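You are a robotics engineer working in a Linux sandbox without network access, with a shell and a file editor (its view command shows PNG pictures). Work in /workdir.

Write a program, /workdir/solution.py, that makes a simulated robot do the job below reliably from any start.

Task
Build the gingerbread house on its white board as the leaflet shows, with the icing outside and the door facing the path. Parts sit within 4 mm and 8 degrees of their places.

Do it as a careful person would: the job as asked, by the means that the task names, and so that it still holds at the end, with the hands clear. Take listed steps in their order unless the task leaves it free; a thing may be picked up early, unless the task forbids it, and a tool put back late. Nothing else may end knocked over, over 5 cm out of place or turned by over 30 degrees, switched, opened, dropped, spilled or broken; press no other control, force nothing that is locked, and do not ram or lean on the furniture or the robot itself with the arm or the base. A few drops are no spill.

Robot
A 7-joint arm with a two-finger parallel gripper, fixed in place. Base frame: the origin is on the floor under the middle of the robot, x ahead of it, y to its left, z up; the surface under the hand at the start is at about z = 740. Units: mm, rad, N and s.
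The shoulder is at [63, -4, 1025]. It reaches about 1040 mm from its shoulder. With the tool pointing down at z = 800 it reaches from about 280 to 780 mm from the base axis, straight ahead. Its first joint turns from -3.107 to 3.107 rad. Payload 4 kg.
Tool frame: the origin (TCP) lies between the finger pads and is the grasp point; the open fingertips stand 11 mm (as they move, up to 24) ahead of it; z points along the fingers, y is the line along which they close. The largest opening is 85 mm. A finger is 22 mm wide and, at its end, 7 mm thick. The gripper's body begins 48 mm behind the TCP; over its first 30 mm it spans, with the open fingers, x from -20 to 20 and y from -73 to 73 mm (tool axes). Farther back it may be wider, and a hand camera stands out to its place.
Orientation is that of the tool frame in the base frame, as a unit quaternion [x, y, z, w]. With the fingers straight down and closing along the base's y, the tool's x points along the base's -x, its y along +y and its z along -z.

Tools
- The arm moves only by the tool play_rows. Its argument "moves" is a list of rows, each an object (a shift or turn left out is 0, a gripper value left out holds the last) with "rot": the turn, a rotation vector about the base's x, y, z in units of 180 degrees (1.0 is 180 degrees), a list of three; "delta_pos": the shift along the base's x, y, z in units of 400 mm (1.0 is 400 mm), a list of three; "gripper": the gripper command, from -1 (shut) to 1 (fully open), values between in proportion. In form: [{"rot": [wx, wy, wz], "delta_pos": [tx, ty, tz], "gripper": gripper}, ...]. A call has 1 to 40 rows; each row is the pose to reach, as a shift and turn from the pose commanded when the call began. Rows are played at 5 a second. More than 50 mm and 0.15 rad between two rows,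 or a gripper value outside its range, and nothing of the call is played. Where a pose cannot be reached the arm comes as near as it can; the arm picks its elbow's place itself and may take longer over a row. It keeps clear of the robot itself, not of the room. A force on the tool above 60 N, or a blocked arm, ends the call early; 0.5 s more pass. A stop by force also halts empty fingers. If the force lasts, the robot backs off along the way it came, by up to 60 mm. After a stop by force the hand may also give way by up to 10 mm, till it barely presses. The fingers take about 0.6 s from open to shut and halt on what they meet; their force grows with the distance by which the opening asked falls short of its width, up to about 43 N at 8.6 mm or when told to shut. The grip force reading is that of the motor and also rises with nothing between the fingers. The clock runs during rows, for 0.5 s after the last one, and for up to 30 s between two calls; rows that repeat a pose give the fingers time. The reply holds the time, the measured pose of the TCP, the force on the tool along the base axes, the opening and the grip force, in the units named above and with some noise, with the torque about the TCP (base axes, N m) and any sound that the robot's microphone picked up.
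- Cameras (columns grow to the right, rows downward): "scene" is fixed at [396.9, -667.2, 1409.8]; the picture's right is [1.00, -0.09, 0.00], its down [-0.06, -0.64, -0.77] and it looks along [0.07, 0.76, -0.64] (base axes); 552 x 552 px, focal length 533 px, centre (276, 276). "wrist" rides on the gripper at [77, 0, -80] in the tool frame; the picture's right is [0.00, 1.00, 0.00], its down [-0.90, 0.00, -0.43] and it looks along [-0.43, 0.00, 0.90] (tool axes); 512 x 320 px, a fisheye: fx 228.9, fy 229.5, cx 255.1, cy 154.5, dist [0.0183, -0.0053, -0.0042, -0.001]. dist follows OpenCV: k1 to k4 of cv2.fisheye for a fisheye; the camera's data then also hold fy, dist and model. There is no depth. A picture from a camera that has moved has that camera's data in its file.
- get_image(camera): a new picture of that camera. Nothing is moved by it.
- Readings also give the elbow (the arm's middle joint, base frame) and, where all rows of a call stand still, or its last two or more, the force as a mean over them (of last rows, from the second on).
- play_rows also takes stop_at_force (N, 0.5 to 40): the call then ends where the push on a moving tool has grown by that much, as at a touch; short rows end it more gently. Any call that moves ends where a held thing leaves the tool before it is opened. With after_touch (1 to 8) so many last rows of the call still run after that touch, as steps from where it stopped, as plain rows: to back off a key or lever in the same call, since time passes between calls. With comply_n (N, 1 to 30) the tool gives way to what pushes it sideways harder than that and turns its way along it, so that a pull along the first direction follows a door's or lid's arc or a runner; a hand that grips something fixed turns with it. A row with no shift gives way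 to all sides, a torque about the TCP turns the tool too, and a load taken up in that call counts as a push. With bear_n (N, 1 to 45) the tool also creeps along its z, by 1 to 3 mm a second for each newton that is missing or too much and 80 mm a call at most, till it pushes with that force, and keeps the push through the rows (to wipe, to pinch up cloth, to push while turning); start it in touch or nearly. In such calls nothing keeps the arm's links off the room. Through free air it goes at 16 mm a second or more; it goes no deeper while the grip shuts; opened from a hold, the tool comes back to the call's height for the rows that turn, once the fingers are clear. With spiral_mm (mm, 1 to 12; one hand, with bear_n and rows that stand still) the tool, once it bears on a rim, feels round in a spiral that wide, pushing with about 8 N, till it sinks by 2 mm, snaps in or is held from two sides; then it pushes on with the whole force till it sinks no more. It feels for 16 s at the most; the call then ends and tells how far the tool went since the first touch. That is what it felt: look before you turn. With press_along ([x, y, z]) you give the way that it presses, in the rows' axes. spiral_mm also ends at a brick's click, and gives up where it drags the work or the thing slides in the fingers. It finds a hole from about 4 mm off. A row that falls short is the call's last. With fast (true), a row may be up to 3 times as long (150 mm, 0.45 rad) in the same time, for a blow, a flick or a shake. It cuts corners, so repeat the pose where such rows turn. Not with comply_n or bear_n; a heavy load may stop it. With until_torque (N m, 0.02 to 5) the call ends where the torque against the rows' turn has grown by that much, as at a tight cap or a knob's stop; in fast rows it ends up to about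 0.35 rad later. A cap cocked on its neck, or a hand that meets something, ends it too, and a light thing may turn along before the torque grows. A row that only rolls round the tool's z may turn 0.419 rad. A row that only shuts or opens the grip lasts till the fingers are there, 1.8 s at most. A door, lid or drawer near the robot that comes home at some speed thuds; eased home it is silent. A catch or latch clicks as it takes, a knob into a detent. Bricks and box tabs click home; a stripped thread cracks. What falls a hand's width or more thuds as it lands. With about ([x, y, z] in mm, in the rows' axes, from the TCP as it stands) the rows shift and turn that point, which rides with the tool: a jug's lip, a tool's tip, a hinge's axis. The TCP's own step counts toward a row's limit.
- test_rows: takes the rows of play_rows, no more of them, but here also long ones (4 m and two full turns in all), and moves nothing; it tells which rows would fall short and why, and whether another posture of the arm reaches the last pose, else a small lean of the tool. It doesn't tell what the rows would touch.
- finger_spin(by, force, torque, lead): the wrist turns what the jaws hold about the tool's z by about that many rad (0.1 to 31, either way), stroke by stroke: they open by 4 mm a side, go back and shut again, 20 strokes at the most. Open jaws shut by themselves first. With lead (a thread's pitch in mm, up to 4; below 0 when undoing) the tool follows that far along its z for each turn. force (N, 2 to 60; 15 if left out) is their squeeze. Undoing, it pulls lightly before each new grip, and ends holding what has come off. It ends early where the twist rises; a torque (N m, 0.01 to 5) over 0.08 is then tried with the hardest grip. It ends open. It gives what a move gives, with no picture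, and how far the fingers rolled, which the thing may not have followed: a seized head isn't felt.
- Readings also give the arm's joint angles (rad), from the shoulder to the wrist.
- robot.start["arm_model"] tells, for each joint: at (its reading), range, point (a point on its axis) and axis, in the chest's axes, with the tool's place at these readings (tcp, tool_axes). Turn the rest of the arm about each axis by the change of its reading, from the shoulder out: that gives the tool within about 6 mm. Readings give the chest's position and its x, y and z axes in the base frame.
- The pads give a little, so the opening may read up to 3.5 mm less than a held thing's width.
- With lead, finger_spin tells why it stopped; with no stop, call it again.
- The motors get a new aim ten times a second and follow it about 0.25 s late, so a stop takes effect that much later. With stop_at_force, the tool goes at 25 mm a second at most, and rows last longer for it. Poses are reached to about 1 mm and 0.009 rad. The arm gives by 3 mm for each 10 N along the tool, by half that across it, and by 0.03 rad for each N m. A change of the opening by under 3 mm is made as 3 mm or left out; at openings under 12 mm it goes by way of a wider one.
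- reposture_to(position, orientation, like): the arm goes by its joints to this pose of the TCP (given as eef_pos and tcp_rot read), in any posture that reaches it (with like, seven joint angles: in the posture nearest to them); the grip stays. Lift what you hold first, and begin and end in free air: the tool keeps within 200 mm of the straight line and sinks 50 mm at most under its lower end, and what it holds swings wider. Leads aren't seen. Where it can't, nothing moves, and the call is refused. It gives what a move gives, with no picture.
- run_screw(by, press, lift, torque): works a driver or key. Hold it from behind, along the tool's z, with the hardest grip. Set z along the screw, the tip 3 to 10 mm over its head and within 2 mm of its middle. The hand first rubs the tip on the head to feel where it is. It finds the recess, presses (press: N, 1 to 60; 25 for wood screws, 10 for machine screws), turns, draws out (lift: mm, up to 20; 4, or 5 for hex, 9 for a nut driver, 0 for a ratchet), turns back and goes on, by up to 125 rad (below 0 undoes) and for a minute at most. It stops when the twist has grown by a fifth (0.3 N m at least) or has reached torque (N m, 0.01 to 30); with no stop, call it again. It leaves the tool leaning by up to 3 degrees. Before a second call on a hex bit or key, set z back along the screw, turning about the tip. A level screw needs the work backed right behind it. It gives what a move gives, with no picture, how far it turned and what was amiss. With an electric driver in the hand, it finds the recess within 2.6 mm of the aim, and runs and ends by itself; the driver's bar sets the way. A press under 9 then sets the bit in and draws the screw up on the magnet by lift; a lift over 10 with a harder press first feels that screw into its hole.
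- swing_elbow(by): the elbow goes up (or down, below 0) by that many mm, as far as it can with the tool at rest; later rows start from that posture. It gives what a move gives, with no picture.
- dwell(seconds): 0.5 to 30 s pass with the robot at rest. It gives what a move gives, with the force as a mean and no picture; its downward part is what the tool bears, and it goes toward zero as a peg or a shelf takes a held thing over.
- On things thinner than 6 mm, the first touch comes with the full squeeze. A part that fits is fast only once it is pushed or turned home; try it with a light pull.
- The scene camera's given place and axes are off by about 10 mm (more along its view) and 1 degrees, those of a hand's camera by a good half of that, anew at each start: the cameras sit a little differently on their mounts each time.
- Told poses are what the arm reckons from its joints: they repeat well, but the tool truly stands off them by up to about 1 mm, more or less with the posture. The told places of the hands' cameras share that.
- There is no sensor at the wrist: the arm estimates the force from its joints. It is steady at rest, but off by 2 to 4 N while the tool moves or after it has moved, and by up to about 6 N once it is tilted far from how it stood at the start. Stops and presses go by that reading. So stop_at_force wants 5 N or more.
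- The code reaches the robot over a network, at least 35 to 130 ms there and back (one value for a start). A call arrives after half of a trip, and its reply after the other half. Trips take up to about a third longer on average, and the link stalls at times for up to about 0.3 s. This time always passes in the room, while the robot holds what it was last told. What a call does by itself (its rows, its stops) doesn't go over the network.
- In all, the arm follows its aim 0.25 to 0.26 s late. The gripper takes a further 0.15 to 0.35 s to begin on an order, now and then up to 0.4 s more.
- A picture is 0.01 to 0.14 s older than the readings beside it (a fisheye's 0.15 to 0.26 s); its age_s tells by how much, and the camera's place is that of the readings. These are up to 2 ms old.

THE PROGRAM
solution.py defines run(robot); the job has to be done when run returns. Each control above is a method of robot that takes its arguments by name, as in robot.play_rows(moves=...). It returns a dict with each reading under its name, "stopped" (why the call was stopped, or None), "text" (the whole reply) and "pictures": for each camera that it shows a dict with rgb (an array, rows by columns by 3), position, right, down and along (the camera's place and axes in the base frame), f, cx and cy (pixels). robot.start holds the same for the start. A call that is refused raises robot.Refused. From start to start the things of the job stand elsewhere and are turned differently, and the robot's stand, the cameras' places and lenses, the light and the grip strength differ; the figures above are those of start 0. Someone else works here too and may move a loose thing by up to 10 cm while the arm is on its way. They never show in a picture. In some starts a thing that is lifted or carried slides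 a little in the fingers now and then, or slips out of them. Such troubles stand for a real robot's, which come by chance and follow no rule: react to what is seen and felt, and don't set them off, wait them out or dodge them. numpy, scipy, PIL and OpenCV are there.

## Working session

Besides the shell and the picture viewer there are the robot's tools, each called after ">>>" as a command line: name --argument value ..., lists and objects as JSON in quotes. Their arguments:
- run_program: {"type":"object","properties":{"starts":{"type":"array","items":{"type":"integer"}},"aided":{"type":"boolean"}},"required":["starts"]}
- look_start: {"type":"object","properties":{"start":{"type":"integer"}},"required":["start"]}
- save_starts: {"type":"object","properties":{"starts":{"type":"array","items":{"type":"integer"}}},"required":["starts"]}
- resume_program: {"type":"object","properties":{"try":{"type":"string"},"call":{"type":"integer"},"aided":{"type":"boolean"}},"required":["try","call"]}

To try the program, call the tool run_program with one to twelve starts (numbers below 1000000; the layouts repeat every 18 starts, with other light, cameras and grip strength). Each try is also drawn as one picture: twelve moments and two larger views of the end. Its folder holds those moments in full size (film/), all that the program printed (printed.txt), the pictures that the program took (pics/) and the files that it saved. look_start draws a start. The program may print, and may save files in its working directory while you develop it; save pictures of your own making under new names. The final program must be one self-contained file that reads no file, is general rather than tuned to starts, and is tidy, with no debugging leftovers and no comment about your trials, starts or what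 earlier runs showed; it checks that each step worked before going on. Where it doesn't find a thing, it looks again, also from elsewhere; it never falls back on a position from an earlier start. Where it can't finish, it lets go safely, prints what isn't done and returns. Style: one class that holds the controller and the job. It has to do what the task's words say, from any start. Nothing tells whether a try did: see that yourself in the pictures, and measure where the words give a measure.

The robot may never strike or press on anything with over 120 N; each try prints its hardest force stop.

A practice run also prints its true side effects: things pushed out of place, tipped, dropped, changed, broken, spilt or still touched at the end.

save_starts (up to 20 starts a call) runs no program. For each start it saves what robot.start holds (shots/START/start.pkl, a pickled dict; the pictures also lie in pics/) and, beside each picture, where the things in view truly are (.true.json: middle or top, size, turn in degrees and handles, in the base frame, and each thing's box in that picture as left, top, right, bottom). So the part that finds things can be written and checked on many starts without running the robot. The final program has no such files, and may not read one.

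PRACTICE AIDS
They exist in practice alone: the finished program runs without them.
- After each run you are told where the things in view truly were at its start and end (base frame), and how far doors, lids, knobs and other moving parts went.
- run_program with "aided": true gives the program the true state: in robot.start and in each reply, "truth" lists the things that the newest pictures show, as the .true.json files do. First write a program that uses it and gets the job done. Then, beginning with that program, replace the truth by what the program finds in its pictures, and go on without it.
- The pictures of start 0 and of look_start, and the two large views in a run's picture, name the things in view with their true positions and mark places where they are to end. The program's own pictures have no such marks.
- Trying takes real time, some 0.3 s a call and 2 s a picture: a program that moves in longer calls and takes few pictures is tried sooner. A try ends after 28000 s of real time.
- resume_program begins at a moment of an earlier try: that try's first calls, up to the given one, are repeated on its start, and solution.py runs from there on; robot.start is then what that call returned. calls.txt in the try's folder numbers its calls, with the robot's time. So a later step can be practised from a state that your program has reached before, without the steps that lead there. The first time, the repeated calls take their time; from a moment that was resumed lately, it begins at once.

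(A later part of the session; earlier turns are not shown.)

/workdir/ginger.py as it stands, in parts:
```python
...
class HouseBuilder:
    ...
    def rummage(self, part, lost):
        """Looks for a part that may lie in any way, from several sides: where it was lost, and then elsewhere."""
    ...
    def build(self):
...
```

```bash
cd /workdir && sed -n 960,1380p ginger.py
```

```text
                return picture
        if thing.name in KINDS and thing.local is not None:
            return self.rummage(thing, thing.local[:3, 3])
        raise RuntimeError(f"the {thing.name} is nowhere to be seen")

    def rummage(self, part, lost):
        """Looks for a part that may lie in any way, from several sides: where it was lost, and then elsewhere."""
        part.parent, part.tumbled, pictures = None, True, []
        for spot, rolls in [(lost, (1.1, -1.1)), (lost, (2.4, 0))] + [(spot, (1.1, -1.1)) for spot in SURVEY]:
            part.local = None
            for roll in np.array(rolls) * np.copysign(1, self.reply["joint angles"][6]):
                if self.viewpoint(np.array(spot), 290, roll):
                    self.set_opening(85)
                    pictures = pictures[-3:] + [self.look()]
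            for holder in self.holders if pictures else ():
                self.track(pictures[-1], holder)
            if pictures and self.search_tumbled(pictures + self.side_view(), part, np.array(spot[:2])):
                return pictures[-1]
        raise RuntimeError(f"the {part.name} has fallen and is nowhere to be seen")

    def traces(self, picture, part):
        """Where a picture speaks for a part (1: its colours where nothing else has them) or against it (-1)."""
        maps = self.unexplained(picture, part)
        shown = maps[..., np.intersect1d(part.shape.colours, (GINGER, RED, GREEN))].max(2)
        filled = cv2.morphologyEx(np.maximum(shown, maps[..., RED]), cv2.MORPH_CLOSE, np.ones((15, 15)))
        return ramp(shown, 0.3, 0.6) - ramp(filled, 0.3, 0)

    def silhouettes(self, cover, part, spot):
        """Poses near a spot in which a part covers its traces, the best first; it tends to lie square to a holder."""
        cell = np.clip(part.shape.radius / 14, 3.5, 5)
        border, inner, storeys = (int(length / cell) + 1 for length in (part.shape.radius, 130, 70))
        steps, heights = cell * np.arange(-inner - border, inner + border + 1), cell * np.arange(storeys + 2 * border)
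        xs, ys = np.meshgrid(spot[0] + steps, spot[1] + steps, indexing="ij")
        grid = np.stack(np.broadcast_arrays(xs, ys, TABLE + heights[:, None, None]), -1)
        field, found, width = np.array([cover(storey) for storey in grid], np.float32), [], 2 * inner + 1
        holder = min(self.board.local, self.rack.local, key=lambda frame: np.linalg.norm(frame[:2, 3] - spot))
        for roll, yaw in itertools.product(np.arange(0, 181, 22.5), range(0, 360, 15)):
            for spin in np.arange(0, 360, 360 / max(4 * round(4 * np.sin(np.radians(roll))) * part.sided, 1)):
                rest = resting(part.shape, holder @ pose(roll=roll, yaw=yaw) @ pose(yaw=spin), 0)
                cells = (placed(rest, part.shape.tinted) / cell).round().astype(int) + [border, border, 0]
                score = sum(field[k:k + storeys, i:i + width, j:j + width] for i, j, k in cells) / len(cells)
                score[heights[:storeys] > 23] -= 0.15
                square = part.sided and spin % 180 == 0 and yaw % 90 == 0
                for _ in range(3 if square else 1):
                    k, i, j = np.unravel_index(score.argmax(), score.shape)
                    found.append((score[k, i, j] + 0.2 * square, pose(*grid[k, i + border, j + border]) @ rest))
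                    score[:, max(i - 2, 0):i + 3, max(j - 2, 0):j + 3] = -1
        return [frame for _, frame in sorted(found, key=lambda entry: -entry[0])]

    def search_tumbled(self, pictures, part, spot):
        """Looks for a part in every attitude, and puts it at the pose that all the pictures bear out, if any."""
        freedom, traces = np.r_[np.ones(5), part.sided], [self.traces(picture, part) for picture in pictures]

        def cover(points):
            tables = [project(picture, points) for picture in pictures]
            return np.mean([sampled(trace, table) * in_view(picture, table)
                            for picture, trace, table in zip(pictures, traces, tables)], 0)

        def weigh(frame, reaches=(4, 3, 2, 2), leeway=3.5):
            part.local = frame
            share = self.fit(pictures, [(part, 12 * freedom)], reaches)[0]
            likeness = np.mean(sorted(self.likeness(picture, part) for picture in pictures)[-2:])
            covered = cover(placed(part.local, part.shape.tinted)[None]).mean()
            adrift = max(abs(self.clearance(part)) / leeway - 1, 0)
            return share + likeness + min(covered, 0.4) - 0.7 * adrift, share, covered, part.local

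        def ranked(trials):
            return sorted(trials, key=lambda trial: -trial[0])

        rough = ranked(weigh(frame, (7, 4, 2), 8) for frame in self.silhouettes(cover, part, spot)[:120])
        trials, middle = ranked(weigh(trial[-1]) for trial in rough[:16]), pose(*part.shape.centre)
        shifts = [pose(*step * sign) for step in 6 * np.diag(freedom) for sign in (1, -1)]
        for changes in ([pose(roll=180), pose(pitch=180), pose(yaw=180)], shifts, shifts):
            best = trials[0][-1] @ middle
            trials = ranked(trials + [weigh(best @ change @ np.linalg.inv(middle)) for change in changes])
        merit, share, covered, best = trials[0]
        sure = covered > 0.15 and min(share - 0.7, merit - 1.84) > (-0.08 if part.shape.radius > 55 else 0)
        best = max([best, best @ pose(yaw=180)], key=functools.partial(self.evidence, pictures, part))
        part.local = best if sure else None
        self.say("tumbled", part, part.local, merit, share, best)
        return sure

    def evidence(self, pictures, part, frame):
        """How many of a loose part's marks the pictures show where some pose has them, less those they don't."""
        part.local, evidence = frame, 0
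        for marks in filter(None, (self.marks(picture, [part], 2) for picture in pictures)):
            met = (marks.merit * (np.abs(marks.spot) < marks.leeway[:, None])).max(1) > 0.2
            evidence += (met - 0.45) @ marks.trust
        self.say("iced", part, frame, evidence)
        return evidence

    def search_all(self, picture, things, spot, doubt):
        """Looks for things that may have been moved together, and returns those that were found."""
        before = [thing.local for thing in things]
        for thing in things:
            thing.local = None
        found = [thing for thing in things if self.search(picture, thing, spot, (280, 280), doubt)]
        for thing, local in zip(things, before):
            if thing.local is None:
                thing.local = local
        return found

    def calibrate(self, overview):
        """Finds how the wrist camera really sits, from views of the board with the hand turned about."""
        eye = self.eyes["wrist"]
        for _ in range(4):
            pictures, middle = [overview], self.board.local[:2, 3]
            self.board.local = levelled(self.board.local, TABLE + self.board.height)
            side = np.sign(self.reply["joint angles"][6])
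            for height, roll, shift in ((270, 1.8, (-30, 50)), (230, 0, (-60, 0)), (230, -1.8, (-30, -50))):
                if not self.viewpoint(middle + shift, height, roll * side):
                    continue
                pictures.append(self.look())
                others, self.things = self.things, [self.board]
                self.fit(pictures, [(eye, [5, 5, 8, 0.7, 0.7, 0.7]), (self.board, [10, 10, 0, 0, 0, 3])],
                         (20, 12, 6, 3, 2))
                shares = [self.fit([picture], [(eye, [0] * 6)], (2,))[0] for picture in pictures]
                self.things = others
                self.say("calibrate", eye, shares, eye.local, self.board.local)
                if min(shares) < 0.65:
                    break
            else:
                if len(pictures) > 2:
                    return pictures
            eye.local = np.eye(4)
            overview = self.find(self.board, 12)
        raise RuntimeError("the wrist camera's views of the board don't agree")

    def survey(self):
        """Finds the board and the leaflet, calibrates the wrist camera, and then finds all the rest."""
        self.develop("wrist", self.robot.start["pictures"]["wrist"])
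        self.eyes["wrist"].white = None
        overview = self.find(self.board, 12)
        if not self.search(overview, self.leaflet, np.array([820, 100]), (150, 300), 12):
            self.find(self.leaflet, 12)
        pictures = self.calibrate(overview)
        self.fit(pictures, [(self.leaflet, self.spread(self.leaflet))], (8, 4, 2))
        loose = self.roofs + [self.tray, self.chimney, self.rack]
        for spot in SURVEY[1:]:
            if self.viewpoint(spot, 400):
                pictures.append(self.look())
                for thing in loose:
                    if thing.local is None and (thing is self.rack) == (spot is SURVEY[2]):
                        self.search(pictures[-1], thing, np.array(spot), (330, 260))
        for thing in loose:
            if thing.local is None:
                pictures.append(self.find(thing))
        eye = self.eyes["wrist"]
        self.fit(pictures, [(eye, [2, 2, 2, 0.4, 0.4, 0.4])]
                 + [(thing, self.spread(thing)) for thing in loose + [self.board]], (4, 3, 2))
        self.say("survey", eye.local)

    # Moving

    def note(self, reply):
        self.reply = reply
        self.hand.local = pose(*reply["eef_pos"] + self.bias)
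        self.hand.local[:3, :3] = Rotation.from_quat(reply["tcp_rot"]).as_matrix()

    def play(self, poses, **guard):
        """Takes the tool through some poses; tells whether it got to the last one without a stop.

        A guarded move that ends bearing on something takes its push off again.
        """
        arrived = True
        for first in range(0, len(poses), 40):
            here, batch = self.hand.local, poses[first:first + 40]
            rows = [{"delta_pos": ((goal[:3, 3] - here[:3, 3]) / 400).tolist(),
                     "rot": (Rotation.from_matrix(goal[:3, :3] @ here[:3, :3].T).as_rotvec() / np.pi).tolist(),
                     "gripper": 2 * self.opening / 85 - 1} for goal in batch]
            self.note(self.robot.play_rows(moves=rows, **guard))
            lag = offset(self.hand.local, batch[-1])
            if self.reply["stopped"] or not near(self.hand.local, batch[-1], 8, 3):
                self.say("short", self.reply["stopped"], self.reply["force"], lag)
                arrived = False
            if guard and not self.reply["stopped"] and np.linalg.norm(lag[:3]) > 2:
                self.say("relax", self.reply["force"], lag)
                self.play([self.hand.local @ nudge(-lag)] * 3)
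            if not arrived:
                break
        return arrived

    def move(self, goal, step=20, **guard):
        return self.play(straight(self.hand.local, goal, step) + [goal], **guard)

    def lower(self):
        """Lowers the hand till it, or what it holds, touches something."""
        height = self.underside(self.hand.local, self.reply["finger_gap"], self.held()) - TABLE
        self.move(pose(z=-height) @ self.hand.local, 4, stop_at_force=6)

    def set_opening(self, opening):
        if opening != self.opening:
            self.opening = opening
            self.play([self.hand.local] * 6)

    def route(self, goal):
        """A clear way to a tool pose, high enough for things that get moved: across, and then down."""
        start, points, gap, load = self.hand.local, self.obstacles(), self.reply["finger_gap"], self.held()
        ends = [(tool[:3, 3], self.room(tool, points, gap, load)) for tool in (start, goal)]
        floor = self.obstacles(self.leaflet)[:, 2].max(initial=TABLE) + 10
        if np.linalg.norm((goal - start)[:2, 3]) < 60:
            floor = TABLE

        def clear(poses, margin, growth):
            return all(self.room(tool, points, gap, load)
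                       > min([margin] + [room - 2 + growth * np.linalg.norm(tool[:3, 3] - end) for end, room in ends])
                       for tool in poses[::4] + poses)

        def lifts(tool):
            found = []
            for lifted in [tool] + [raised(tool, height) for height in range(30, 241, 30)]:
                if found and (arm_joints(lifted) is None or not clear(straight(found[-1], lifted, 10), 3, 0)):
                    break
                found.append(lifted)
            return [(30 * k + 4 * max(floor - self.underside(lifted, gap, load), 0), found[:k + 1])
                    for k, lifted in enumerate(found) if arm_joints(lifted) is not None]

        pairs = sorted(itertools.product(lifts(start), lifts(goal)), key=lambda pair: pair[0][0] + pair[1][0])
        for margin, drawn_in in itertools.product((22, 10), (0, 0.4, 0.8)):
            for (_, up), (_, down) in pairs:
                crossing = [arm_joints(up[-1]), arm_joints(down[-1])]
                crossing[0][6] = np.unwrap([self.reply["joint angles"][6], crossing[0][6]])[1]
                if drawn_in:
                    crossing.insert(1, np.mean(crossing, 0) + drawn_in * np.array([0, -0.8, 0, 0.8, 0, 0, 0]))
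                if crossing[1][3] < 2.4 and clear(swing(crossing, 3), margin, margin / 100):
                    return [[tool for a, b in zip(leg[:-1], leg[1:]) for tool in straight(a, b, 36)]
                            for leg in (up + up[-1:] + swing(crossing), down[::-1])]
        return None

    def unwind(self):
        """Brings the arm, in short hops well above the table, back into the posture for which ways are planned."""
        rest = pose(480, 0, 1050, yaw=90 if self.hand.local[1, 0] < 0 else -90) @ DOWN
        self.play(sum(self.route(rest) or [], []))
        start, end = self.reply["joint angles"], arm_joints(rest)
        stations = np.linspace(start, end, int(np.abs(end - start).max() / 0.25) + 2)[1:]
        tools, points = tool_poses(stations), self.obstacles()
        self.say("unwind", self.hand.local, self.reply["joint angles"], tools[:, 2, 3].min())
        if all(tool[2, 3] > 980 and self.room(tool, points, 85, self.held()) > 30 for tool in tools):
            with contextlib.suppress(self.robot.Refused):
                for joints, tool in zip(stations, tools):
                    self.note(self.robot.reposture_to(
                        position=tool[:3, 3].tolist(), like=joints.tolist(),
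                        orientation=Rotation.from_matrix(tool[:3, :3]).as_quat().tolist()))
        self.say("unwound", self.hand.local, self.reply["joint angles"])

    def travel(self, goal, halt=False):
        """Goes to a tool pose, or with halt only as far as the last way down; tells whether it got there."""
        for attempt in range(3):
            if attempt == 2 or (self.reply["joint angles"][5] < 0 and not near(self.hand.local, goal, 200, 30)):
                self.unwind()
            legs = self.route(goal)
            if legs is None:
                self.say("no route", self.hand.local, goal)
                return False
            way = legs[0] if halt else legs[0] + legs[1]
            if self.play(way + way[-1:] * 2):
                return True
            if self.reply["stopped"]:
                return False
        return False

    def approach(self, loose, aim):
        """Comes down to a pose beside a loose thing in stages, and follows the thing in a picture at each."""
        for stage in range(4):
            arrived = self.travel(aim(), halt=stage == 0)
            if not self.check(loose) or not arrived:
                return False
            if near(self.hand.local, aim(), 4, 4):
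                return True
        return False

    # Planning

    def grasps(self, part):
        """Tool poses in the part's axes, each with its openings and a price for being awkward."""
        tilts = [(tilt, 0) for tilt in range(-60, 61, 10)]
        if part.name == "stick":
            tilts += itertools.product((-10, 0, 10), (-15, 15))
        for (x, z, price), yaw, (tilt, lean) in itertools.product(part.pivots, part.yaws, tilts):
            extra, ahead, price = 0, 0, price + abs(tilt) * 0.5 + tilt ** 2 / 100 + 5 * abs(lean)
            if part.name == "roof":
                ahead = 0.12 * tilt - 6.6 * np.sign(tilt)
                z = 9 + 11 * abs(np.sin(np.radians(tilt))) + part.depth * np.cos(np.radians(tilt))
                price += 12 * abs(np.cos(np.radians(yaw))) + 15 * (abs(tilt) > 40)
            if part.name == "chimney" and yaw % 180:
                extra, price = 17, price + 15
            pads, attitude = pose(z=FINGERTIP - part.depth), pose(ahead, roll=lean, pitch=tilt) @ DOWN
            yield SimpleNamespace(
                tool=pose(x, 0, z, yaw=yaw) @ attitude @ np.linalg.inv(pads), pads=pads,
                price=price, gap=part.gap + extra, grip=part.grip, width=part.width, release=part.width + 11 + extra,
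                hover=part.hover, spare=part.spare, slack=part.slack, rim=False, entry=None)

    def rim_grasps(self, part, source):
        """Grasps for a fallen part: the fingers' corners go down beside it, nearly to what it lies or leans on."""
        tilts = [30, -30, 45, -45, 60, -60] + [0] * (part.name != "roof")
        up = VERTICAL if source[2, 2] < 0.7 else source[:3, 1] * np.sign(source[2, 1])
        for (y, z, axis, width, depth), side, tilt in itertools.product(part.rims, (1, -1), tilts):
            across = source[:3, axis] * side
            if abs(across[2]) < 0.6:
                down, tool = unit(across * (across @ up) - up), pose(*placed(source, np.array([0, y, z])))
                tool[:3, :3] = np.c_[np.cross(across, down), across, down]
                corner = np.array([-11 * np.sign(tilt), 0, fingertip(width)])
                held = tool @ pose(z=depth, pitch=tilt) @ pose(*-corner)
                yield SimpleNamespace(
                    tool=np.linalg.inv(source) @ held, pads=pose(*offset(held, tool)[:3]), price=70 + abs(tilt) / 4,
                    gap=min(width + 22, 85), grip=width - 4 if part.grip else 0, width=width if part.grip else 7,
                    release=min(max(width + 11, 30), 85), hover=70, spare=LIFT,
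                    slack=[0.8] * 5 + [0.8 * part.sided], rim=True, entry=None)

    def options(self, part, source, targets):
        """The grasps with which the arm can both take a part and set it at one of the targets, the easiest first."""
        found, fallen = [], source[2, 2] < (0.98 if part.width == 7 and part.parent is None else 0.7)
        for grasp in itertools.chain(self.grasps(part), self.rim_grasps(part, source) if fallen else ()):
            price = grasp.price + max(strain(above(source, z) @ grasp.tool) for z in (0, grasp.hover)) / 2
            for number, target in enumerate(targets if np.isfinite(price) else []):
                total = price + max(strain(above(target, z) @ grasp.tool) for z in (0, part.foot + 25))
                if np.isfinite(total):
                    roll = arm_joints(target @ grasp.tool)[6] - arm_joints(source @ grasp.tool)[6]
                    found.append(SimpleNamespace(**dict(vars(grasp), price=total + 1.5 * abs(roll), target=number)))
        return sorted(found, key=lambda grasp: grasp.price)

    def plan(self, part, targets, source=None, margin=ROOMY):
        """The easiest such grasp that also keeps the hand off everything else, or None."""
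        source, points = self.where(part) if source is None else source, self.obstacles(part)
        for grasp in self.options(part, source, targets):
            ends = (targets[grasp.target], grasp.release, ROOMY), (source, grasp.gap, margin)
            if all(self.room(above(frame, z) @ grasp.tool, points, gap) > least
                   for z in (6 * grasp.rim, 20, 40) for frame, gap, least in ends):
                return grasp
        return None

    def targets(self, part, holder, seat):
        return [self.where(holder) @ seat @ pose(yaw=turn) for turn in part.turns]

    def easiest(self, parts, places):
        """The part and place to go on with, a fallen part first, such that its twin has an easy way too."""
        prices = [[getattr(self.plan(part, self.targets(part, self.board, place)), "price", 500) for place in places]
                  for part in parts]
        order = min(itertools.permutations(range(len(parts))),
                    key=lambda order: sum(prices[i][j] for i, j in enumerate(order)))
        first = min(range(len(parts)), key=lambda i: (not parts[i].tumbled, prices[i][order[i]]))
        return parts[first], places[order[first]]

    def shifts(self, holder, part, place):
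        """Poses of a holder, a little way off and clear of the other things, that bring a part within reach."""
        before, others, found = holder.local, self.obstacles(*self.family(holder)), []
        margin = min(8, gap_to(holder.shape, placed(np.linalg.inv(before), others)) - 1)
        for heading, length, turn in itertools.product(range(90, 271, 30), (20, 40), range(-20, 21, 10)):
            holder.local = pose(*pose(yaw=heading)[:2, 0] * length) @ before @ pose(yaw=turn)
            if all(gap_to(holder.shape, placed(np.linalg.inv(frame), others)) > margin
                   for frame in straight(before, holder.local, 15)):
                for grasp in self.options(part, self.where(part), self.targets(part, self.board, place))[:1]:
                    found.append((grasp.price + abs(turn) / 2 + length / 5, holder.local))
        holder.local = before
        return [goal for _, goal in sorted(found, key=lambda entry: entry[0])]

    def well_inside(self, spot):
        """Whether a spot lies safely away from the table's edges."""
        front = min(placed(holder.local, holder.shape.corners)[:, 0].min() for holder in self.holders)
        return max(front + 60, 440) <= spot[0] < 840 and -330 <= spot[1] <= 480

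    def free_spots(self, part, radius, count=8):
        """Some spots with that much room for a part: on the holders, and on the table away from its edge."""
        def free(spots, *left_out):
            points = self.obstacles(part, *left_out)[:, :2]
            return [spot for spot in spots if np.linalg.norm(points - spot[:2], axis=1).min() > radius + 8]

        table = free(filter(self.well_inside, np.array(box(range(440, 801, 30), range(-330, 481, 30), [TABLE]))))
        table.sort(key=lambda spot: np.linalg.norm(spot - self.where(part)[:3, 3]))
        return table[::len(table) // count + 1] + [
            spot for holder in self.holders
            for spot in free(placed(holder.local, np.array(box([0], (-60, -20, 20, 60), [0]))), holder)]

    def stands(self, part):
        """Seats in which a part can be gripped anew, in groups: free origins, then standing, then lying."""
        kind = [other for other in self.parts if other.name == part.name]
        origins = [self.origins[other.number] for other in kind if other.number in self.origins]
        yield [(holder, seat @ pose(yaw=yaw)) for holder, seat in origins for yaw in (0, 180)[:1 + part.tumbled]
               if not any(near(self.where(holder) @ seat, self.where(other), 20, 10 if other.tumbled else 181)
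                          for other in kind)]
        if part.tumbled:
            spots = self.free_spots(part, part.shape.radius)
            for turns in (part.stands, part.lies):
                yield [(None, pose(*spot, yaw=yaw) @ resting(part.shape, turn, 0))
                       for spot, yaw, turn in itertools.product(spots, range(0, 360, 45), turns)]

    def pinches(self, part, source):
        """Ways to get a finger under a fallen part's edge, the easiest first: the open and the shut hand's pose."""
        others, own, found = self.obstacles(part), placed(source, part.shape.cloud), []
        for edge, angle, skew, spin in itertools.product(part.edges, range(0, 41, 10), range(-50, 51, 25), (0, 180)):
            under = edge @ pose(pitch=180 * ((source @ edge)[2, 2] > 0))
            hand = pose(yaw=skew) @ pose(y=-12, roll=-90) @ pose(yaw=spin)
            entry = under @ pose(z=3.5, roll=angle) @ pose(z=3 - PINCH / 2) @ hand
            inward = [source @ entry @ pose(z=-back) for back in (0, 15, 30, 45)]
            upward = [pose(z=height) @ inward[0] for height in (15, 40, 65, 90)]
            price = max(map(strain, (inward[0], inward[-1], upward[-1]))) + angle + abs(skew) / 2
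            if (np.isfinite(price) and self.room(inward[0], own, PINCH) > 1.5
                    and all(self.room(tool, others, PINCH) > 3 for tool in inward + upward)):
                normal = np.abs(edge[:3, 2])
                found.append(SimpleNamespace(
                    price=price, edge=edge, entry=entry, tool=under @ hand, pads=pose(z=18), width=7, release=18,
                    hover=45, slack=np.r_[2 - 1.7 * normal, 0.5 + 1.5 * normal], rim=True, target=0))
        return sorted(found, key=lambda pinch: pinch.price)

    def landing(self, part, pinch):
        """A tool pose at which a pinched part stands on its far edge, icing up, and the hand can draw back; or None."""
        points, found = self.obstacles(part), []
        load = SimpleNamespace(shape=part.shape, local=np.linalg.inv(pinch.tool))
        flat, *leans = (resting(part.shape, pose(roll=-slope) @ np.linalg.inv(pinch.edge), 0)
                        for slope in (0, 25, 33, 45))
        for spot, yaw in itertools.product(self.free_spots(part, 45, 60), range(0, 360, 30)):
            frame = pose(*spot, yaw=yaw)
            gap = gap_to(part.shape, placed(np.linalg.inv(frame @ flat), points[points[:, 2] > spot[2] + 3]))
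            for rank, lean in enumerate(leans if gap > 8 else []):
                tool = frame @ lean @ pinch.tool
                way = [tool, tool @ pose(z=-45), pose(z=15) @ tool, pose(z=40) @ tool]
                found.append((max(map(strain, way)) + 10 * rank + np.linalg.norm(spot[:2]) / 6 - gap, way))
        for price, way in sorted(found, key=lambda entry: entry[0]):
            if (np.isfinite(price) and all(self.room(tool, points, 46) > 5 for tool in way[:2])
                    and all(self.room(tool, points, 7, load) > 12 for tool in way[2:])):
                return way[0]
```

```bash
cd /workdir && sed -n 1380,1763p ginger.py
```

```text
                return way[0]
        return None

    def drags(self, part):
        """Poses to which a lying part can be slid and where it can be gripped, the nearest first."""
        points, middle = self.obstacles(part), placed(part.local, part.shape.centre)
        points = points[points[:, 2] > placed(part.local, part.shape.corners)[:, 2].min() + 4]
        headings = [pose(yaw=heading)[:3, 0] for heading in range(0, 360, 15)]
        margin = min(gap_to(part.shape, placed(np.linalg.inv(part.local), points)), 4) - 1.5
        for length in range(15, 241, 15):
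            headings = [heading for heading in headings if gap_to(
                part.shape, placed(np.linalg.inv(part.local), points - length * heading)) > margin]
            for heading in sorted(headings, key=lambda heading: heading[:2] @ (middle[:2] - SURVEY[0])):
                goal, end = pose(*length * heading) @ part.local, middle + length * heading
                if length % 30 == 0 and self.well_inside(end) and (
                        self.plan(part, [goal], goal, 2 * ROOMY) or self.pinches(part, goal)):
                    yield goal

    def presses(self, part, goal):
        """Tool poses at which the shut fingers press on a part's middle and can take it along, the easiest first."""
        inverse, points, found = np.linalg.inv(part.local), self.obstacles(part), []
        top = placed(part.local, part.shape.centre) + 100 * VERTICAL
        top[2] -= cast(part.shape, placed(inverse, top), -inverse[None, :3, 2])[0][0]
        for yaw, tilt in itertools.product(range(0, 360, 15), range(-45, 46, 15)):
            tool = pose(*top, yaw=yaw) @ DOWN @ pose(pitch=tilt) @ pose(11 * np.sign(tilt), z=-FINGERTIP)
            way = [pose(z=30) @ tool, tool] + straight(tool, goal @ inverse @ tool, 20)
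            found.append((max(strain(way[k]) for k in (0, 1, -1)) + abs(tilt), way))
        return (way[1] for price, way in sorted(found, key=lambda entry: entry[0])
                if np.isfinite(price) and all(self.room(tool, points, 0) > 3 for tool in way))

    # Handling

    def reach(self, part, grasp):
        """Brings the open fingers round a part; if it wasn't where it was thought to be, finds it anew."""
        self.set_opening(grasp.gap)
        loose = part.parent or part
        if self.approach(loose, lambda: above(self.where(part), grasp.hover) @ grasp.tool):
            if part.parent:
                self.review([self.picture], part)
                self.fit([self.picture], [(part, part.play)], (5, 3, 2))
            tool, clear = (above(self.where(part), height) @ grasp.tool for height in (0, grasp.hover))
            if self.move(clear) and self.move(tool, 5, stop_at_force=8) and self.check(loose):
                if near(tool, self.where(part) @ grasp.tool, 3, 4):
                    return True
            self.move(clear, 8)
        self.find(loose)
        return False

    def grip(self, part, grasp):
        """Closes the fingers on a part, and sets it straight if it leans; tells whether it is in them."""
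        if not self.reach(part, grasp):
            return False
        if part.name == "roof" and not grasp.rim:
            self.set_opening(23)
            frame, self.opening = self.where(part), grasp.grip
            self.play([frame @ pose(z=1.2 * k) @ grasp.tool for k in range(2, 8)])
            part.local = part.local @ pose(z=offset(frame, self.hand.local @ np.linalg.inv(grasp.tool))[2] - 2)
        self.set_opening(grasp.grip)
        if part.parent and self.misplaced(part) and rise(part.seat, part.anchor) < 3.5:
            self.move(self.where(part.parent) @ part.seat @ grasp.tool, 1.5, stop_at_force=15)
            part.local = part.seat
        pinch = grasp.tool @ grasp.pads
        error = offset(pinch, np.linalg.inv(self.where(part)) @ self.hand.local @ grasp.pads)
        self.say("gripped", part, self.reply["finger_gap"], self.reply["gripper_force"], error)
        error *= [1, 0, 1, 1, 1, 1] if grasp.rim or part.name in ("roof", "stick") else FLAT_SLIDE
        part.parent, part.grasp, part.lifted = self.hand, grasp, False
        part.local = part.anchor = grasp.pads @ np.linalg.inv(pinch @ nudge(error))
        self.check(None)
        part.anchor, part.lifted = part.local, True
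        return part.parent is self.hand

    def take(self, part, grasp, origin):
        """Lifts a part clear of its origin; one that slides too far in the fingers is set down again."""
        if grasp.entry is not None:
            return self.pinch_up(part, grasp)
        if not self.grip(part, grasp):
            return False
        source = self.where(origin[0]) @ origin[1]
        up = source[:3, 2] if source[2, 2] > 0.97 else VERTICAL
        self.move(pose(*up * LIFT) @ self.hand.local, 8)
        if not self.check(None):
            return False
        if part.name == "roof" or grasp.rim:
            part.anchor = part.local
        if (self.where(part) - source)[:3, 3] @ up > LIFT - grasp.spare:
            return True
        if self.sink(part, *origin) or self.put(part, *origin):
            self.release(part, *origin)
        return False

    def over(self, part, holder, seat, height, aside=0):
        """The tool pose that has the held part some height short of a seat."""
        return above(self.where(holder) @ pose(y=-aside) @ seat, height) @ np.linalg.inv(part.local)

    def sink(self, part, holder, seat):
        """Lowers a held part into a seat, and stirs it if it catches on the rim; tells whether it is home."""
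        def short():
            return rise(self.where(holder) @ seat, self.where(part))

        for radius in (1, 1.8, None):
            self.move(self.over(part, holder, seat, -1), 1.5, stop_at_force=9)
            if short() > 2.5 or part.name == "stick":
                self.check(holder)
            if part.parent is not self.hand:
                return False
            self.say("sunk", part, offset(self.where(holder) @ seat, self.where(part)), self.reply["force"])
            if short() < 2.5 or short() > part.foot + 2 or radius is None or holder is None:
                return short() < (2.5 if radius and holder else 6)
            circle = arc(0, 0, radius, 0, 720, 17, squash=0.7)
            self.play([self.over(part, holder, seat @ pose(x, y), short() - 1.5 - 0.2 * k)
                       for k, (x, y) in enumerate(circle)], stop_at_force=16)

    def put(self, part, holder, seat, aside=0):
        """Brings a held part home into a seat, aiming a little to either side if need be; tells whether it is there."""
        for seat in [seat @ pose(y=side * part.play[1]) for side in (0, 1.5, -1.5, 0)]:
            aim = functools.partial(self.over, part, holder, seat, part.foot + 25, aside)
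            if not self.approach(holder, aim):
                if part.parent is not self.hand or holder is None or not self.route(aim()):
                    return False
                self.find(holder)
                continue
            if holder is self.board and part.name in ("wall", "door gable", "roof") and any(
                    self.misplaced(other) for other in self.family(holder)[1:]):
                return False
            self.move(self.over(part, holder, seat, part.foot + 25), 1.5)
            if self.move(self.over(part, holder, seat, part.foot + 4), 4, stop_at_force=8) and self.check(holder):
                self.say("entry", part, offset(self.where(holder) @ seat, self.where(part)))
                self.move(self.over(part, holder, seat, part.foot + 3), 1.5)
                if self.sink(part, holder, seat):
                    return True
            if part.parent is not self.hand:
                return False
            self.move(self.over(part, holder, seat, part.foot + 25), 8)
        return False

    def release(self, part, holder, seat):
        """Lets go of a part in its seat, backs off till the fingers may shut, and looks whether it has stayed."""
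        part.lost = placed(self.where(part), part.shape.centre)
        self.settle(part, holder, seat)
        own = placed(self.where(part), part.shape.cloud)
        for height in part.grasp.hover + np.arange(0, 61, 10):
            clear = pose(*way_up(self.where(part)) * height) @ self.hand.local
            if self.room(clear, own, 0) > 15 * part.grasp.rim:
                break
        self.set_opening(part.grasp.release)
        self.move(clear, 10)
        if not (self.check(part.parent or part) and (part.parent is None or self.present(part))):
            self.recover(part, [(holder, seat)])

    def recover(self, part, seats):
        """Looks for a part that has left the fingers: in these seats, and then wherever it may have fallen."""
        self.set_opening(max(self.opening, part.gap))
        for holder, seat in sorted(seats, key=lambda s: np.linalg.norm((self.where(s[0]) @ s[1])[:3, 3] - part.lost)):
            self.settle(part, holder, seat)
            if part.parent:
                if not (self.viewpoint(self.where(part)[:2, 3], 280, subject=part) and self.check(holder)):
                    self.picture = self.find(holder)
                if self.present(part):
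                    return
        self.rummage(part, part.lost)

    def shift(self, holder, part, place):
        """Slides a holder a little, by a part that stands in it, to bring a part or its place within reach."""
        handles = [other for other in self.parts
                   if holder and other.parent is holder and other.name in ("wall", "door gable", "window gable")]
        for goal in self.shifts(holder, part, place) if handles and not holder.shifted else []:
            plans = [(self.plan(handle, [goal @ handle.seat]), handle) for handle in handles]
            plans = sorted((entry for entry in plans if entry[0]), key=lambda entry: entry[0].price)
            for grasp, handle in plans[:1]:
                self.say("shift", holder, holder.local, goal, handle, grasp.price)
                if self.grip(handle, grasp):
                    way = straight(self.hand.local, goal @ np.linalg.inv(holder.local) @ self.hand.local, 2.5, 1)
                    self.play(way + way[-1:], stop_at_force=25)
                    holder.local, holder.shifted = self.where(handle) @ np.linalg.inv(handle.seat), True
                    self.release(handle, holder, handle.seat)
                return True
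        return False

    def carry(self, part, grasp, holder, seat, aside=0):
        """One try at taking a part to a seat; if that fails, the part is left where it came from."""
        self.say("carry", part, grasp.price, grasp.tool, self.where(holder) @ seat)
        origin = (part.parent, part.seat) if part.parent else (None, part.local)
        if part.name == "roof" and not part.tumbled:
            origin = self.tray, np.linalg.inv(self.tray.local) @ part.local
        self.origins.setdefault(part.number, origin)
        seats = [origin]
        if self.take(part, grasp, origin):
            seats.insert(0, (holder, seat @ pose(yaw=part.turns[grasp.target])))
            for (holder, seat), side_step in zip(seats, (aside, 0)):
                if part.parent is self.hand and self.put(part, holder, seat, side_step):
                    self.release(part, holder, seat)
        if part.parent is self.hand:
            raise RuntimeError(f"the {part.name} goes neither into its place nor back")
        if part.local is None:
            self.recover(part, seats)

    def relay(self, part, place, margin):
        """Moves a part to a seat from which the arm gets on better with it; tells whether there is one."""
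        goals = self.targets(part, self.board, place)
        for rank, seats in enumerate(self.stands(part)):
            frames, ways = [self.where(holder) @ seat for holder, seat in seats], []
            for frame, (holder, seat) in zip(frames, seats):
                grasp = len(ways) < 12 and self.plan(part, [frame], margin=margin)
                onward = grasp and self.plan(part, goals, frame)
                if grasp and not onward and part.name == "roof":
                    onward = next(iter(self.pinches(part, frame)), None)
                if onward or (grasp and rank == 0 and part.tumbled):
                    ways.append((grasp.price + getattr(onward, "price", 500), grasp, holder, seat))
            if ways:
                self.carry(part, *min(ways, key=lambda way: way[0])[1:])
                return True
            goals += frames[:16]
        return False

    def slot_in(self, part):
        """Pinches a leaning part by an edge and takes it back to an origin; tells whether there is a way to do that."""
        pinches, points = self.pinches(part, part.local) if part.parent is None else [], self.obstacles(part)
        for pinch, (holder, seat) in itertools.product(pinches, next(self.stands(part))):
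            tools = [above(self.where(holder) @ seat, height) @ pinch.tool for height in (0, 20, 40)]
            if part.name != "roof" and all(
                    np.isfinite(strain(tool)) and self.room(tool, points, pinch.release) > ROOMY for tool in tools):
                self.carry(part, pinch, holder, seat)
                return True
        return False

    def lay_flat(self, part):
        """Pinches a fallen part by an edge and lays it down flat; tells whether there is a way to do that."""
        for pinch in self.pinches(part, part.local)[:12] if part.parent is None else []:
            landing = self.landing(part, pinch)
            if landing is not None:
                self.say("lay_flat", part, pinch.price, part.local, part.local @ pinch.entry, landing)
                if self.pinch_up(part, pinch):
                    self.set_down(part, landing)
                self.rummage(part, part.lost)
                return True
        return False

    def pinch_up(self, part, pinch):
        """Slips a finger under a part's edge, shuts and lifts it; tells whether it has come along."""
        part.lost, before = placed(part.local, part.shape.centre), pinch.entry @ pose(z=-45)
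        part.edges = [edge for edge in part.edges if edge is not pinch.edge]
        self.set_opening(PINCH)
        ready = self.travel(part.local @ before, halt=True) and self.check(part) and self.travel(part.local @ before)
        if not (ready and self.move(part.local @ pinch.entry, 4, stop_at_force=8)):
            self.move(self.hand.local @ pose(z=-45 * ready), 8)
            part.local = None
            return False
        self.set_opening(0)
        self.say("pinched", self.reply["finger_gap"], self.reply["force"])
        self.move(pose(z=90) @ self.hand.local, 5)
        self.say("lifted", self.reply["finger_gap"], self.reply["force"])
        part.parent, part.grasp, part.lifted = self.hand, pinch, False
        part.local = part.anchor = np.linalg.inv(pinch.tool)
        if not self.check(None):
            return False
        self.fit([self.picture] + self.side_view(), [(part, 2 * pinch.slack)], (10, 7, 4, 2))
        self.say("in hand", offset(part.anchor, part.local))
        part.anchor, part.lifted = part.local, True
        return True

    def set_down(self, part, landing):
        """Sets a pinched part on its far edge, and draws the lower finger out from under it."""
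        self.approach(None, lambda: pose(z=40) @ landing)
        if part.parent is self.hand:
            self.lower()
            self.set_opening(46)
            part.lost = placed(self.where(part), part.shape.centre)
            self.move(self.hand.local @ pose(z=-45), 5, stop_at_force=10)

    def drag(self, part):
        """Slides a fallen part into the open under the fingertips; tells whether there is a way to do that."""
        for goal in itertools.islice(self.drags(part), 12) if part.parent is None and part.local[2, 2] < 0.7 else ():
            for tool in self.presses(part, goal):
                self.say("drag", part, part.local, goal, tool)
                self.slide(part, tool, goal)
                return True
        return False

    def slide(self, part, tool, goal):
        """Presses lightly on a part from a tool pose, moves it to a goal, and looks where it has got to."""
        shift = goal @ np.linalg.inv(part.local)
        self.set_opening(0)
        if self.travel(pose(z=30) @ tool):
            self.move(pose(z=-8) @ tool, 2, stop_at_force=6)
            self.say("pressed", self.reply["force"], offset(tool, self.hand.local))
            pressing = pose(z=-2) @ self.hand.local
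            self.play([pressing] + straight(pressing, shift @ pressing, 5), stop_at_force=25)
            self.say("slid", self.reply["force"], offset(shift @ tool, self.hand.local))
            self.move(pose(z=30) @ self.hand.local, 8)
        self.rummage(part, placed(goal, part.shape.centre))

    # The job

    def install(self, part, place, aside):
        """One try at taking a part to its place, or at bringing the two within the arm's reach."""
        for margin in (ROOMY, TIGHT)[:1 + part.tumbled]:
            grasp = self.plan(part, self.targets(part, self.board, place), margin=margin)
            if grasp:
                self.carry(part, grasp, self.board, place, aside)
            if (grasp or self.shift(part.parent, part, place) or (part.name == "roof" and self.lay_flat(part))
                    or self.relay(part, place, margin) or self.slot_in(part) or self.lay_flat(part)):
                return
        if not (self.drag(part) or self.plan(part, [self.where(part)]) and self.shift(self.board, part, place)):
            raise RuntimeError(f"the arm can't take the {part.name} to its place")

    def straighten(self):
        """Sets right the parts on the board that lean or aren't right down."""
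        for _ in range(3):
            for part in self.family(self.board)[1:]:
                grasp = self.misplaced(part) and self.plan(part, [self.board.local @ part.seat])
                if grasp:
                    self.say("straighten", part, offset(part.seat, part.anchor), grasp.price)
                    if self.grip(part, grasp):
                        if rise(self.board.local @ part.seat, self.where(part)) > 3.5:
                            self.move(self.over(part, self.board, part.seat, part.foot + 3), 1.5, stop_at_force=15)
                            self.sink(part, self.board, part.seat)
                        self.release(part, self.board, part.seat)
                    elif part.local is None:
                        self.recover(part, [(self.board, part.seat)])

    def carry_out(self, name, places, aside):
        """Does one step of the leaflet."""
        for _ in range(7 * len(places) + 1):
            self.straighten()
            kind = [part for part in self.parts if part.name == name]
            taken = [part.seat[:3, 3] for part in kind if part.parent is self.board]
            free = [place for place in places if not any(np.allclose(place[:3, 3], spot) for spot in taken)]
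            if not free:
                return
            self.install(*self.easiest([part for part in kind if part.parent is not self.board], free), aside)
        raise RuntimeError(f"the {name} doesn't get to its place")

    def inspect(self):
        """Looks the house over from above and from the side; tells whether all is as it should be."""
        if not (self.viewpoint(placed(self.board.local, np.array([0, -30, 0])), 300) and self.check(self.board)):
            self.picture = self.find(self.board)
        pictures, doubtful = [self.picture] + self.side_view(), []
        for part in self.parts:
            self.review(pictures, part)
            share = self.support(pictures, part, [part.seat @ pose(*step) for step in 10 * np.eye(3)])
            self.say("inspect", part, share)
            if share < 0.4 and part.name in ("roof", "chimney", "tree", "stick"):
                doubtful.append(part)
        for part in doubtful:
            part.lost = placed(self.where(part), part.shape.centre)
            self.recover(part, [(self.board, part.seat)])
        return not self.undone()

    def undone(self):
        return [part.name for part in self.parts
                if part.parent is not self.board or part.lost is not None or self.misplaced(part)]

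    def let_go(self):
        """Sets a held part down on a free spot, far from the table's edge in case it topples, and goes up."""
        part = self.held()
        if part:
            hand, middle = self.hand.local, placed(self.where(part), part.shape.centre)
            middle[2] = self.underside(hand, self.reply["finger_gap"], part) - 40
            spots = self.free_spots(part, part.shape.radius)
            for spot in sorted(spots, key=lambda spot: np.linalg.norm((spot[:2] - [640, 0]) * [4, 1])):
                if self.travel(pose(*spot - middle) @ hand) or self.reply["stopped"]:
                    break
            self.lower()
            self.set_opening(part.gap + 17)
            part.parent = part.local = None
        self.move(raised(self.hand.local, max(1000 - self.hand.local[2, 3], 30)), 15, stop_at_force=15)

    def build(self):
        try:
            if self.rack.local is None:
                self.survey()
            for _ in range(3):
                for step in STEPS:
                    self.carry_out(*step)
                if self.inspect():
                    break
        except Exception as reason:
            print(f"Stopped: {reason}.")
            self.let_go()
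        print("Not done: " + ", ".join(self.undone()) + "." if self.undone() else "The house is built.")


def run(robot):
    HouseBuilder(robot).build()
```

```bash
cd /workdir && cat summ.py && ls fallen && cat t73.py && for r in 045_start33 045_start9; do echo == $r; grep -n -E "^#|SABOT|tumbled|Stopped|dropped|carry|lay_flat" runs/$r/dev.txt | tail -14 | cut -c1-200; done
```

```text
import sys,glob,re
for f in sorted(glob.glob(f'runs/{int(sys.argv[1]):03d}_start*/dev.txt'),key=lambda f:int(re.findall(r'start(\d+)',f)[0])):
    if len(sys.argv)>2 and re.findall(r'start(\d+)',f)[0] not in sys.argv[2].split(','): continue
    print('==',f); out=[]
    for l in open(f):
        w=l.split(); n=re.findall(r'-?\d+\.?\d*(?:e[-+]\d+)?',l)
        if not w: continue
        if w[0]=='SABOTAGE': out.append('\n  DROP '+l.split('SABOTAGE')[1].rsplit(' ',2)[0].strip()+':')
        elif w[0]=='tumbled': out.append('T(none)' if 'None' in l else 'T('+','.join(str(round(float(x))) for x in n[:6])+')')
        elif w[0]=='carry' and out: out.append('c%d'%float(n[0]))
        elif w[0] in('pinched','lay_flat','shift','drag','straighten','dropped','unwind'): out.append(w[0])
        elif w[0]=='no': out.append('noroute')
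        elif w[0]=='short' and 'None' not in l: out.append('STOP')
        elif w[0] in('Stopped:','The','Traceback'): out.append('\n  '+l.strip())
    print(*out)
0.pkl
1.pkl
10.pkl
100.pkl
101.pkl
102.pkl
103.pkl
104.pkl
105.pkl
106.pkl
107.pkl
108.pkl
109.pkl
11.pkl
110.pkl
111.pkl
112.pkl
113.pkl
114.pkl
115.pkl
116.pkl
117.pkl
118.pkl
119.pkl
12.pkl
120.pkl
121.pkl
122.pkl
123.pkl
124.pkl
125.pkl
126.pkl
127.pkl
128.pkl
129.pkl
13.pkl
130.pkl
14.pkl
15.pkl
16.pkl
17.pkl
18.pkl
19.pkl
2.pkl
20.pkl
22.pkl
23.pkl
24.pkl
25.pkl
26.pkl
27.pkl
28.pkl
29.pkl
3.pkl
30.pkl
31.pkl
32.pkl
33.pkl
34.pkl
35.pkl
36.pkl
37.pkl
38.pkl
39.pkl
4.pkl
40.pkl
41.pkl
5.pkl
53.pkl
54.pkl
55.pkl
56.pkl
57.pkl
58.pkl
59.pkl
6.pkl
60.pkl
61.pkl
62.pkl
63.pkl
64.pkl
65.pkl
7.pkl
77.pkl
78.pkl
79.pkl
8.pkl
80.pkl
81.pkl
82.pkl
83.pkl
84.pkl
85.pkl
86.pkl
87.pkl
88.pkl
89.pkl
9.pkl
90.pkl
91.pkl
92.pkl
93.pkl
94.pkl
95.pkl
96.pkl
97.pkl
98.pkl
99.pkl
from t69 import *
EXTRA={22:[564,402,766,-38,1,-83],39:[627,-45,778,-133,0,-5],54:[451,60,764,-178,-9,-39],56:[450,155,800,123,0,-99],58:[586,-16,797,130,0,-10],102:[636,-44,779,-127,0,0]}
def st(i):
    d=pickle.load(open(f'fallen/{i}.pkl','rb')); b=blank(0); b.say=lambda *a:None
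    e=d['groups'][-1][-1]; restore(b,e); part=b.things[d['k']]; part.parent=None; part.tumbled=True
    part.local=pose(*EXTRA[i]) if i in EXTRA else d['true']
    b.origins={k:(None if h is None else b.things[h],l) for k,(h,l) in e['state'][6].items()}
    step=[s for s in STEPS if s[0]==part.name][0]
    taken=[p.seat[:3,3] for p in b.parts if p.parent is b.board and p.name==part.name]
    return b,part,[p for p in step[1] if not any(np.allclose(p[:3,3],t) for t in taken)]
def chain(b,part,places):
    out=[]
    def carry(part,grasp,holder,seat,aside=0):
        out.append(getattr(holder,'name','table')+('^' if grasp.entry is not None else '*' if grasp.rim else '')+'%d'%grasp.price)
        b.settle(part,holder,seat@pose(yaw=part.turns[grasp.target]))
    def shift(holder,part,place):
        if holder is None or getattr(holder,'shifted',True) or not b.shifts(holder,part,place) or not any(o.parent is holder and o.name in("wall","door gable","window gable") for o in b.parts): return False
        holder.local=b.shifts(holder,part,place)[0]; holder.shifted=True; out.append('shift '+holder.name); return True
    def pinch_up(part,pinch): b.p=pinch; return True
    def set_down(part,landing):
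        f=landing@np.linalg.inv(b.p.tool); low=placed(f,part.shape.corners)[:,2].min(); c=placed(f,part.shape.centre)
        n=b.p.edge[:3,2]; w=f[:3,:3]@n; R=Rotation.align_vectors([[0,0,np.sign(w[2])]],[w])[0].as_matrix(); T=np.eye(4); T[:3,:3]=R@f[:3,:3]
        part.local=pose(*c[:2])@resting(part.shape,T,low); out.append('flat'+str(c[:2].round()))
    def slide(part,tool,goal): out.append('drag%s'%(goal-part.local)[:2,3].round()); part.local=goal
    b.carry,b.shift,b.pinch_up,b.set_down,b.rummage,b.slide=carry,shift,pinch_up,set_down,lambda *a:None,slide; t=time.time()
    try:
        for _ in range(6):
            b.install(part,min(places,key=lambda p:getattr(b.plan(part,b.targets(part,b.board,p)),'price',500)),0)
            if part.parent is b.board: break
        ok='ok' if part.parent is b.board else 'loop'
    except RuntimeError: ok='stuck'
    return ok,out,'%.0fs'%(time.time()-t)
if __name__=='__main__':
  for i in eval(sys.argv[1]):
    b,part,places=st(i); print(i,part.name,p6(part.local).round().astype(int),*chain(b,part,places),flush=True)
== 045_start33
197:#79 c177 t=304 grip wrist real=386 q=[-0.2  0.9  1.   2.2 -2.   1.2 -0.8]
198:#80 c179 t=305 take wrist real=389 q=[-0.2  0.9  1.   2.2 -1.9  1.1 -0.8]
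201:#82 c182 t=313 approach wrist real=400 q=[-0.   1.1  0.9  0.4 -1.1  1.9 -2.6]
206:#84 c185 t=316 approach wrist real=407 q=[ 0.   1.2  0.9  0.5 -1.1  1.8 -2.5]
211:#86 c189 t=320 put wrist real=414 q=[ 0.1  1.1  0.9  0.7 -1.1  1.7 -2.4]
217:   SABOTAGE over roof 34.98
218:#88 c195 t=327 sink wrist real=424 q=[-0.   1.2  0.9  0.4 -1.1  1.8 -2.5]
219:   dropped roof
220:#89 c198 t=332 recover wrist real=429 q=[ 0.4  0.9  1.1  1.1 -0.8  1.5 -1.8]
231:#91 c201 t=337 rummage wrist real=439 q=[-0.1  1.   0.8  0.7 -0.9  1.7 -1.2]
232:#92 c204 t=352 rummage wrist real=449 q=[ 0.5  0.7  0.4  1.1 -0.   1.3  1.9]
273:   tumbled roof [ 805.83   -1.62  764.74 -161.6    -2.53   94.63] 1.64 0.79
274:Stopped: the arm can't take the roof to its place.
276:#94 c207 t=385 run scene real=731 q=[ 0.5  0.7  0.4  1.  -0.   1.4  1.9]
== 045_start9
198:#78 c178 t=293 grip wrist real=389 q=[-1.3  0.9 -0.7  1.9 -0.6  0.3  1.9]
199:#79 c180 t=294 take wrist real=392 q=[-1.3  0.8 -0.7  1.9 -0.6  0.4  1.9]
202:#81 c183 t=300 approach wrist real=401 q=[-0.1  1.  -0.2  0.5 -0.2  1.6  0.2]
206:#83 c186 t=303 approach wrist real=408 q=[-0.1  1.1 -0.2  0.6 -0.2  1.5  0.3]
210:#85 c190 t=307 put wrist real=415 q=[-0.1  1.  -0.2  0.8 -0.2  1.4  0.3]
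215:   SABOTAGE over roof 28.58
216:#87 c196 t=315 sink wrist real=425 q=[-0.1  1.1 -0.2  0.6 -0.2  1.5  0.3]
217:   dropped roof
218:#88 c199 t=325 recover wrist real=434 q=[ 0.4  0.9 -0.2  0.7  0.4  1.6  1.3]
229:#90 c202 t=329 rummage wrist real=441 q=[ 0.3  0.8 -0.2  0.9  0.4  1.4  1.5]
230:#91 c205 t=345 rummage wrist real=453 q=[-0.2  0.9  0.3  0.8 -0.5  1.5 -1.4]
271:   tumbled roof [ 807.93   31.    762.51 -171.85   -2.96   93.38] 1.76 0.90
272:Stopped: the arm can't take the roof to its place.
274:#93 c208 t=377 run scene real=737 q=[-0.2  0.9  0.3  0.7 -0.5  1.6 -1.5]
```

```bash
cd /workdir && cat > hook.py <<'EOF'
b.cfg={}
for part in b.parts:
    if part.local is None: b.rummage(part,np.array([800.,0,760]))
b.build()
EOF
echo '["045_start33", 89]' > resume.json; sed -n 1,3p runs/045_start33/calls.txt; sed -n 195,200p runs/045_start33/calls.txt | cut -c1-200
```

```text
1 3.1 s play_rows
2 3.2 s get_image
3 6.9 s play_rows
195 326.9 s get_image
196 329.1 s play_rows
197 331.9 s play_rows
198 331.9 s get_image
199 332.6 s get_image
200 336.6 s play_rows
```

>>> resume_program --try "045_start33" --call 198

```text
start 33: the program ran to its end; ended at 977 s after 215 calls; force stops 0; side effects: none; picture: runs/052_start33/film.png
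truly, at the start (base frame, mm): slotted house board middle [654.0, -10.0, 750.0], turned -3.0 degrees; gingerbread window gable middle [714.0, 239.0, 807.0], turned -117.0 degrees; gingerbread door gable middle [661.0, 266.0, 807.0], turned -117.0 degrees; gingerbread wall middle [607.0, 292.0, 783.0], turned -117.0 degrees; gingerbread roof middle [655.0, -230.0, 768.0], turned -91.0 degrees; gingerbread fir tree middle [519.0, 384.0, 784.0], turned -117.0 degrees; peppermint stick middle [741.0, -172.0, 781.0], turned -91.0 degrees; gingerbread wall middle [553.0, 319.0, 783.0], turned -117.0 degrees; gingerbread roof middle [498.0, -293.0, 768.0], turned 55.0 degrees; gingerbread fir tree middle [481.0, 309.0, 784.0], turned -117.0 degrees; peppermint stick middle [738.0, -292.0, 781.0], turned -91.0 degrees; gingerbread chimney middle [833.0, -188.0, 767.0], turned 59.0 degrees; wall rack middle [607.0, 292.0, 748.0], turned -117.0 degrees
truly, at the end (base frame, mm): slotted house board middle [654.0, -10.0, 750.0], turned -3.0 degrees; gingerbread window gable middle [659.0, 62.0, 811.0], turned 177.0 degrees; gingerbread door gable middle [653.0, -45.0, 811.0], turned -3.0 degrees; gingerbread wall middle [604.0, 11.0, 787.0], turned -94.0 degrees; gingerbread roof middle [614.0, 10.0, 851.0], turned -93.0 degrees; gingerbread fir tree middle [540.0, 343.0, 759.0], turned -168.0 degrees; peppermint stick middle [741.0, -172.0, 781.0], turned -91.0 degrees; gingerbread wall middle [707.0, 5.0, 787.0], turned 86.0 degrees; gingerbread roof middle [801.0, 1.0, 753.0], turned 95.0 degrees; gingerbread fir tree middle [553.0, -59.0, 788.0], turned -3.0 degrees; peppermint stick middle [738.0, -292.0, 781.0], turned -91.0 degrees; gingerbread chimney middle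 [655.0, 9.0, 882.0], turned -3.0 degrees; wall rack middle [607.0, 292.0, 748.0], turned -117.0 degrees; leaflet middle [950.0, 70.0, 873.0], turned -90.0 degrees
Stopped: the tree has fallen and is nowhere to be seen. Not done: tree, stick, stick.
```

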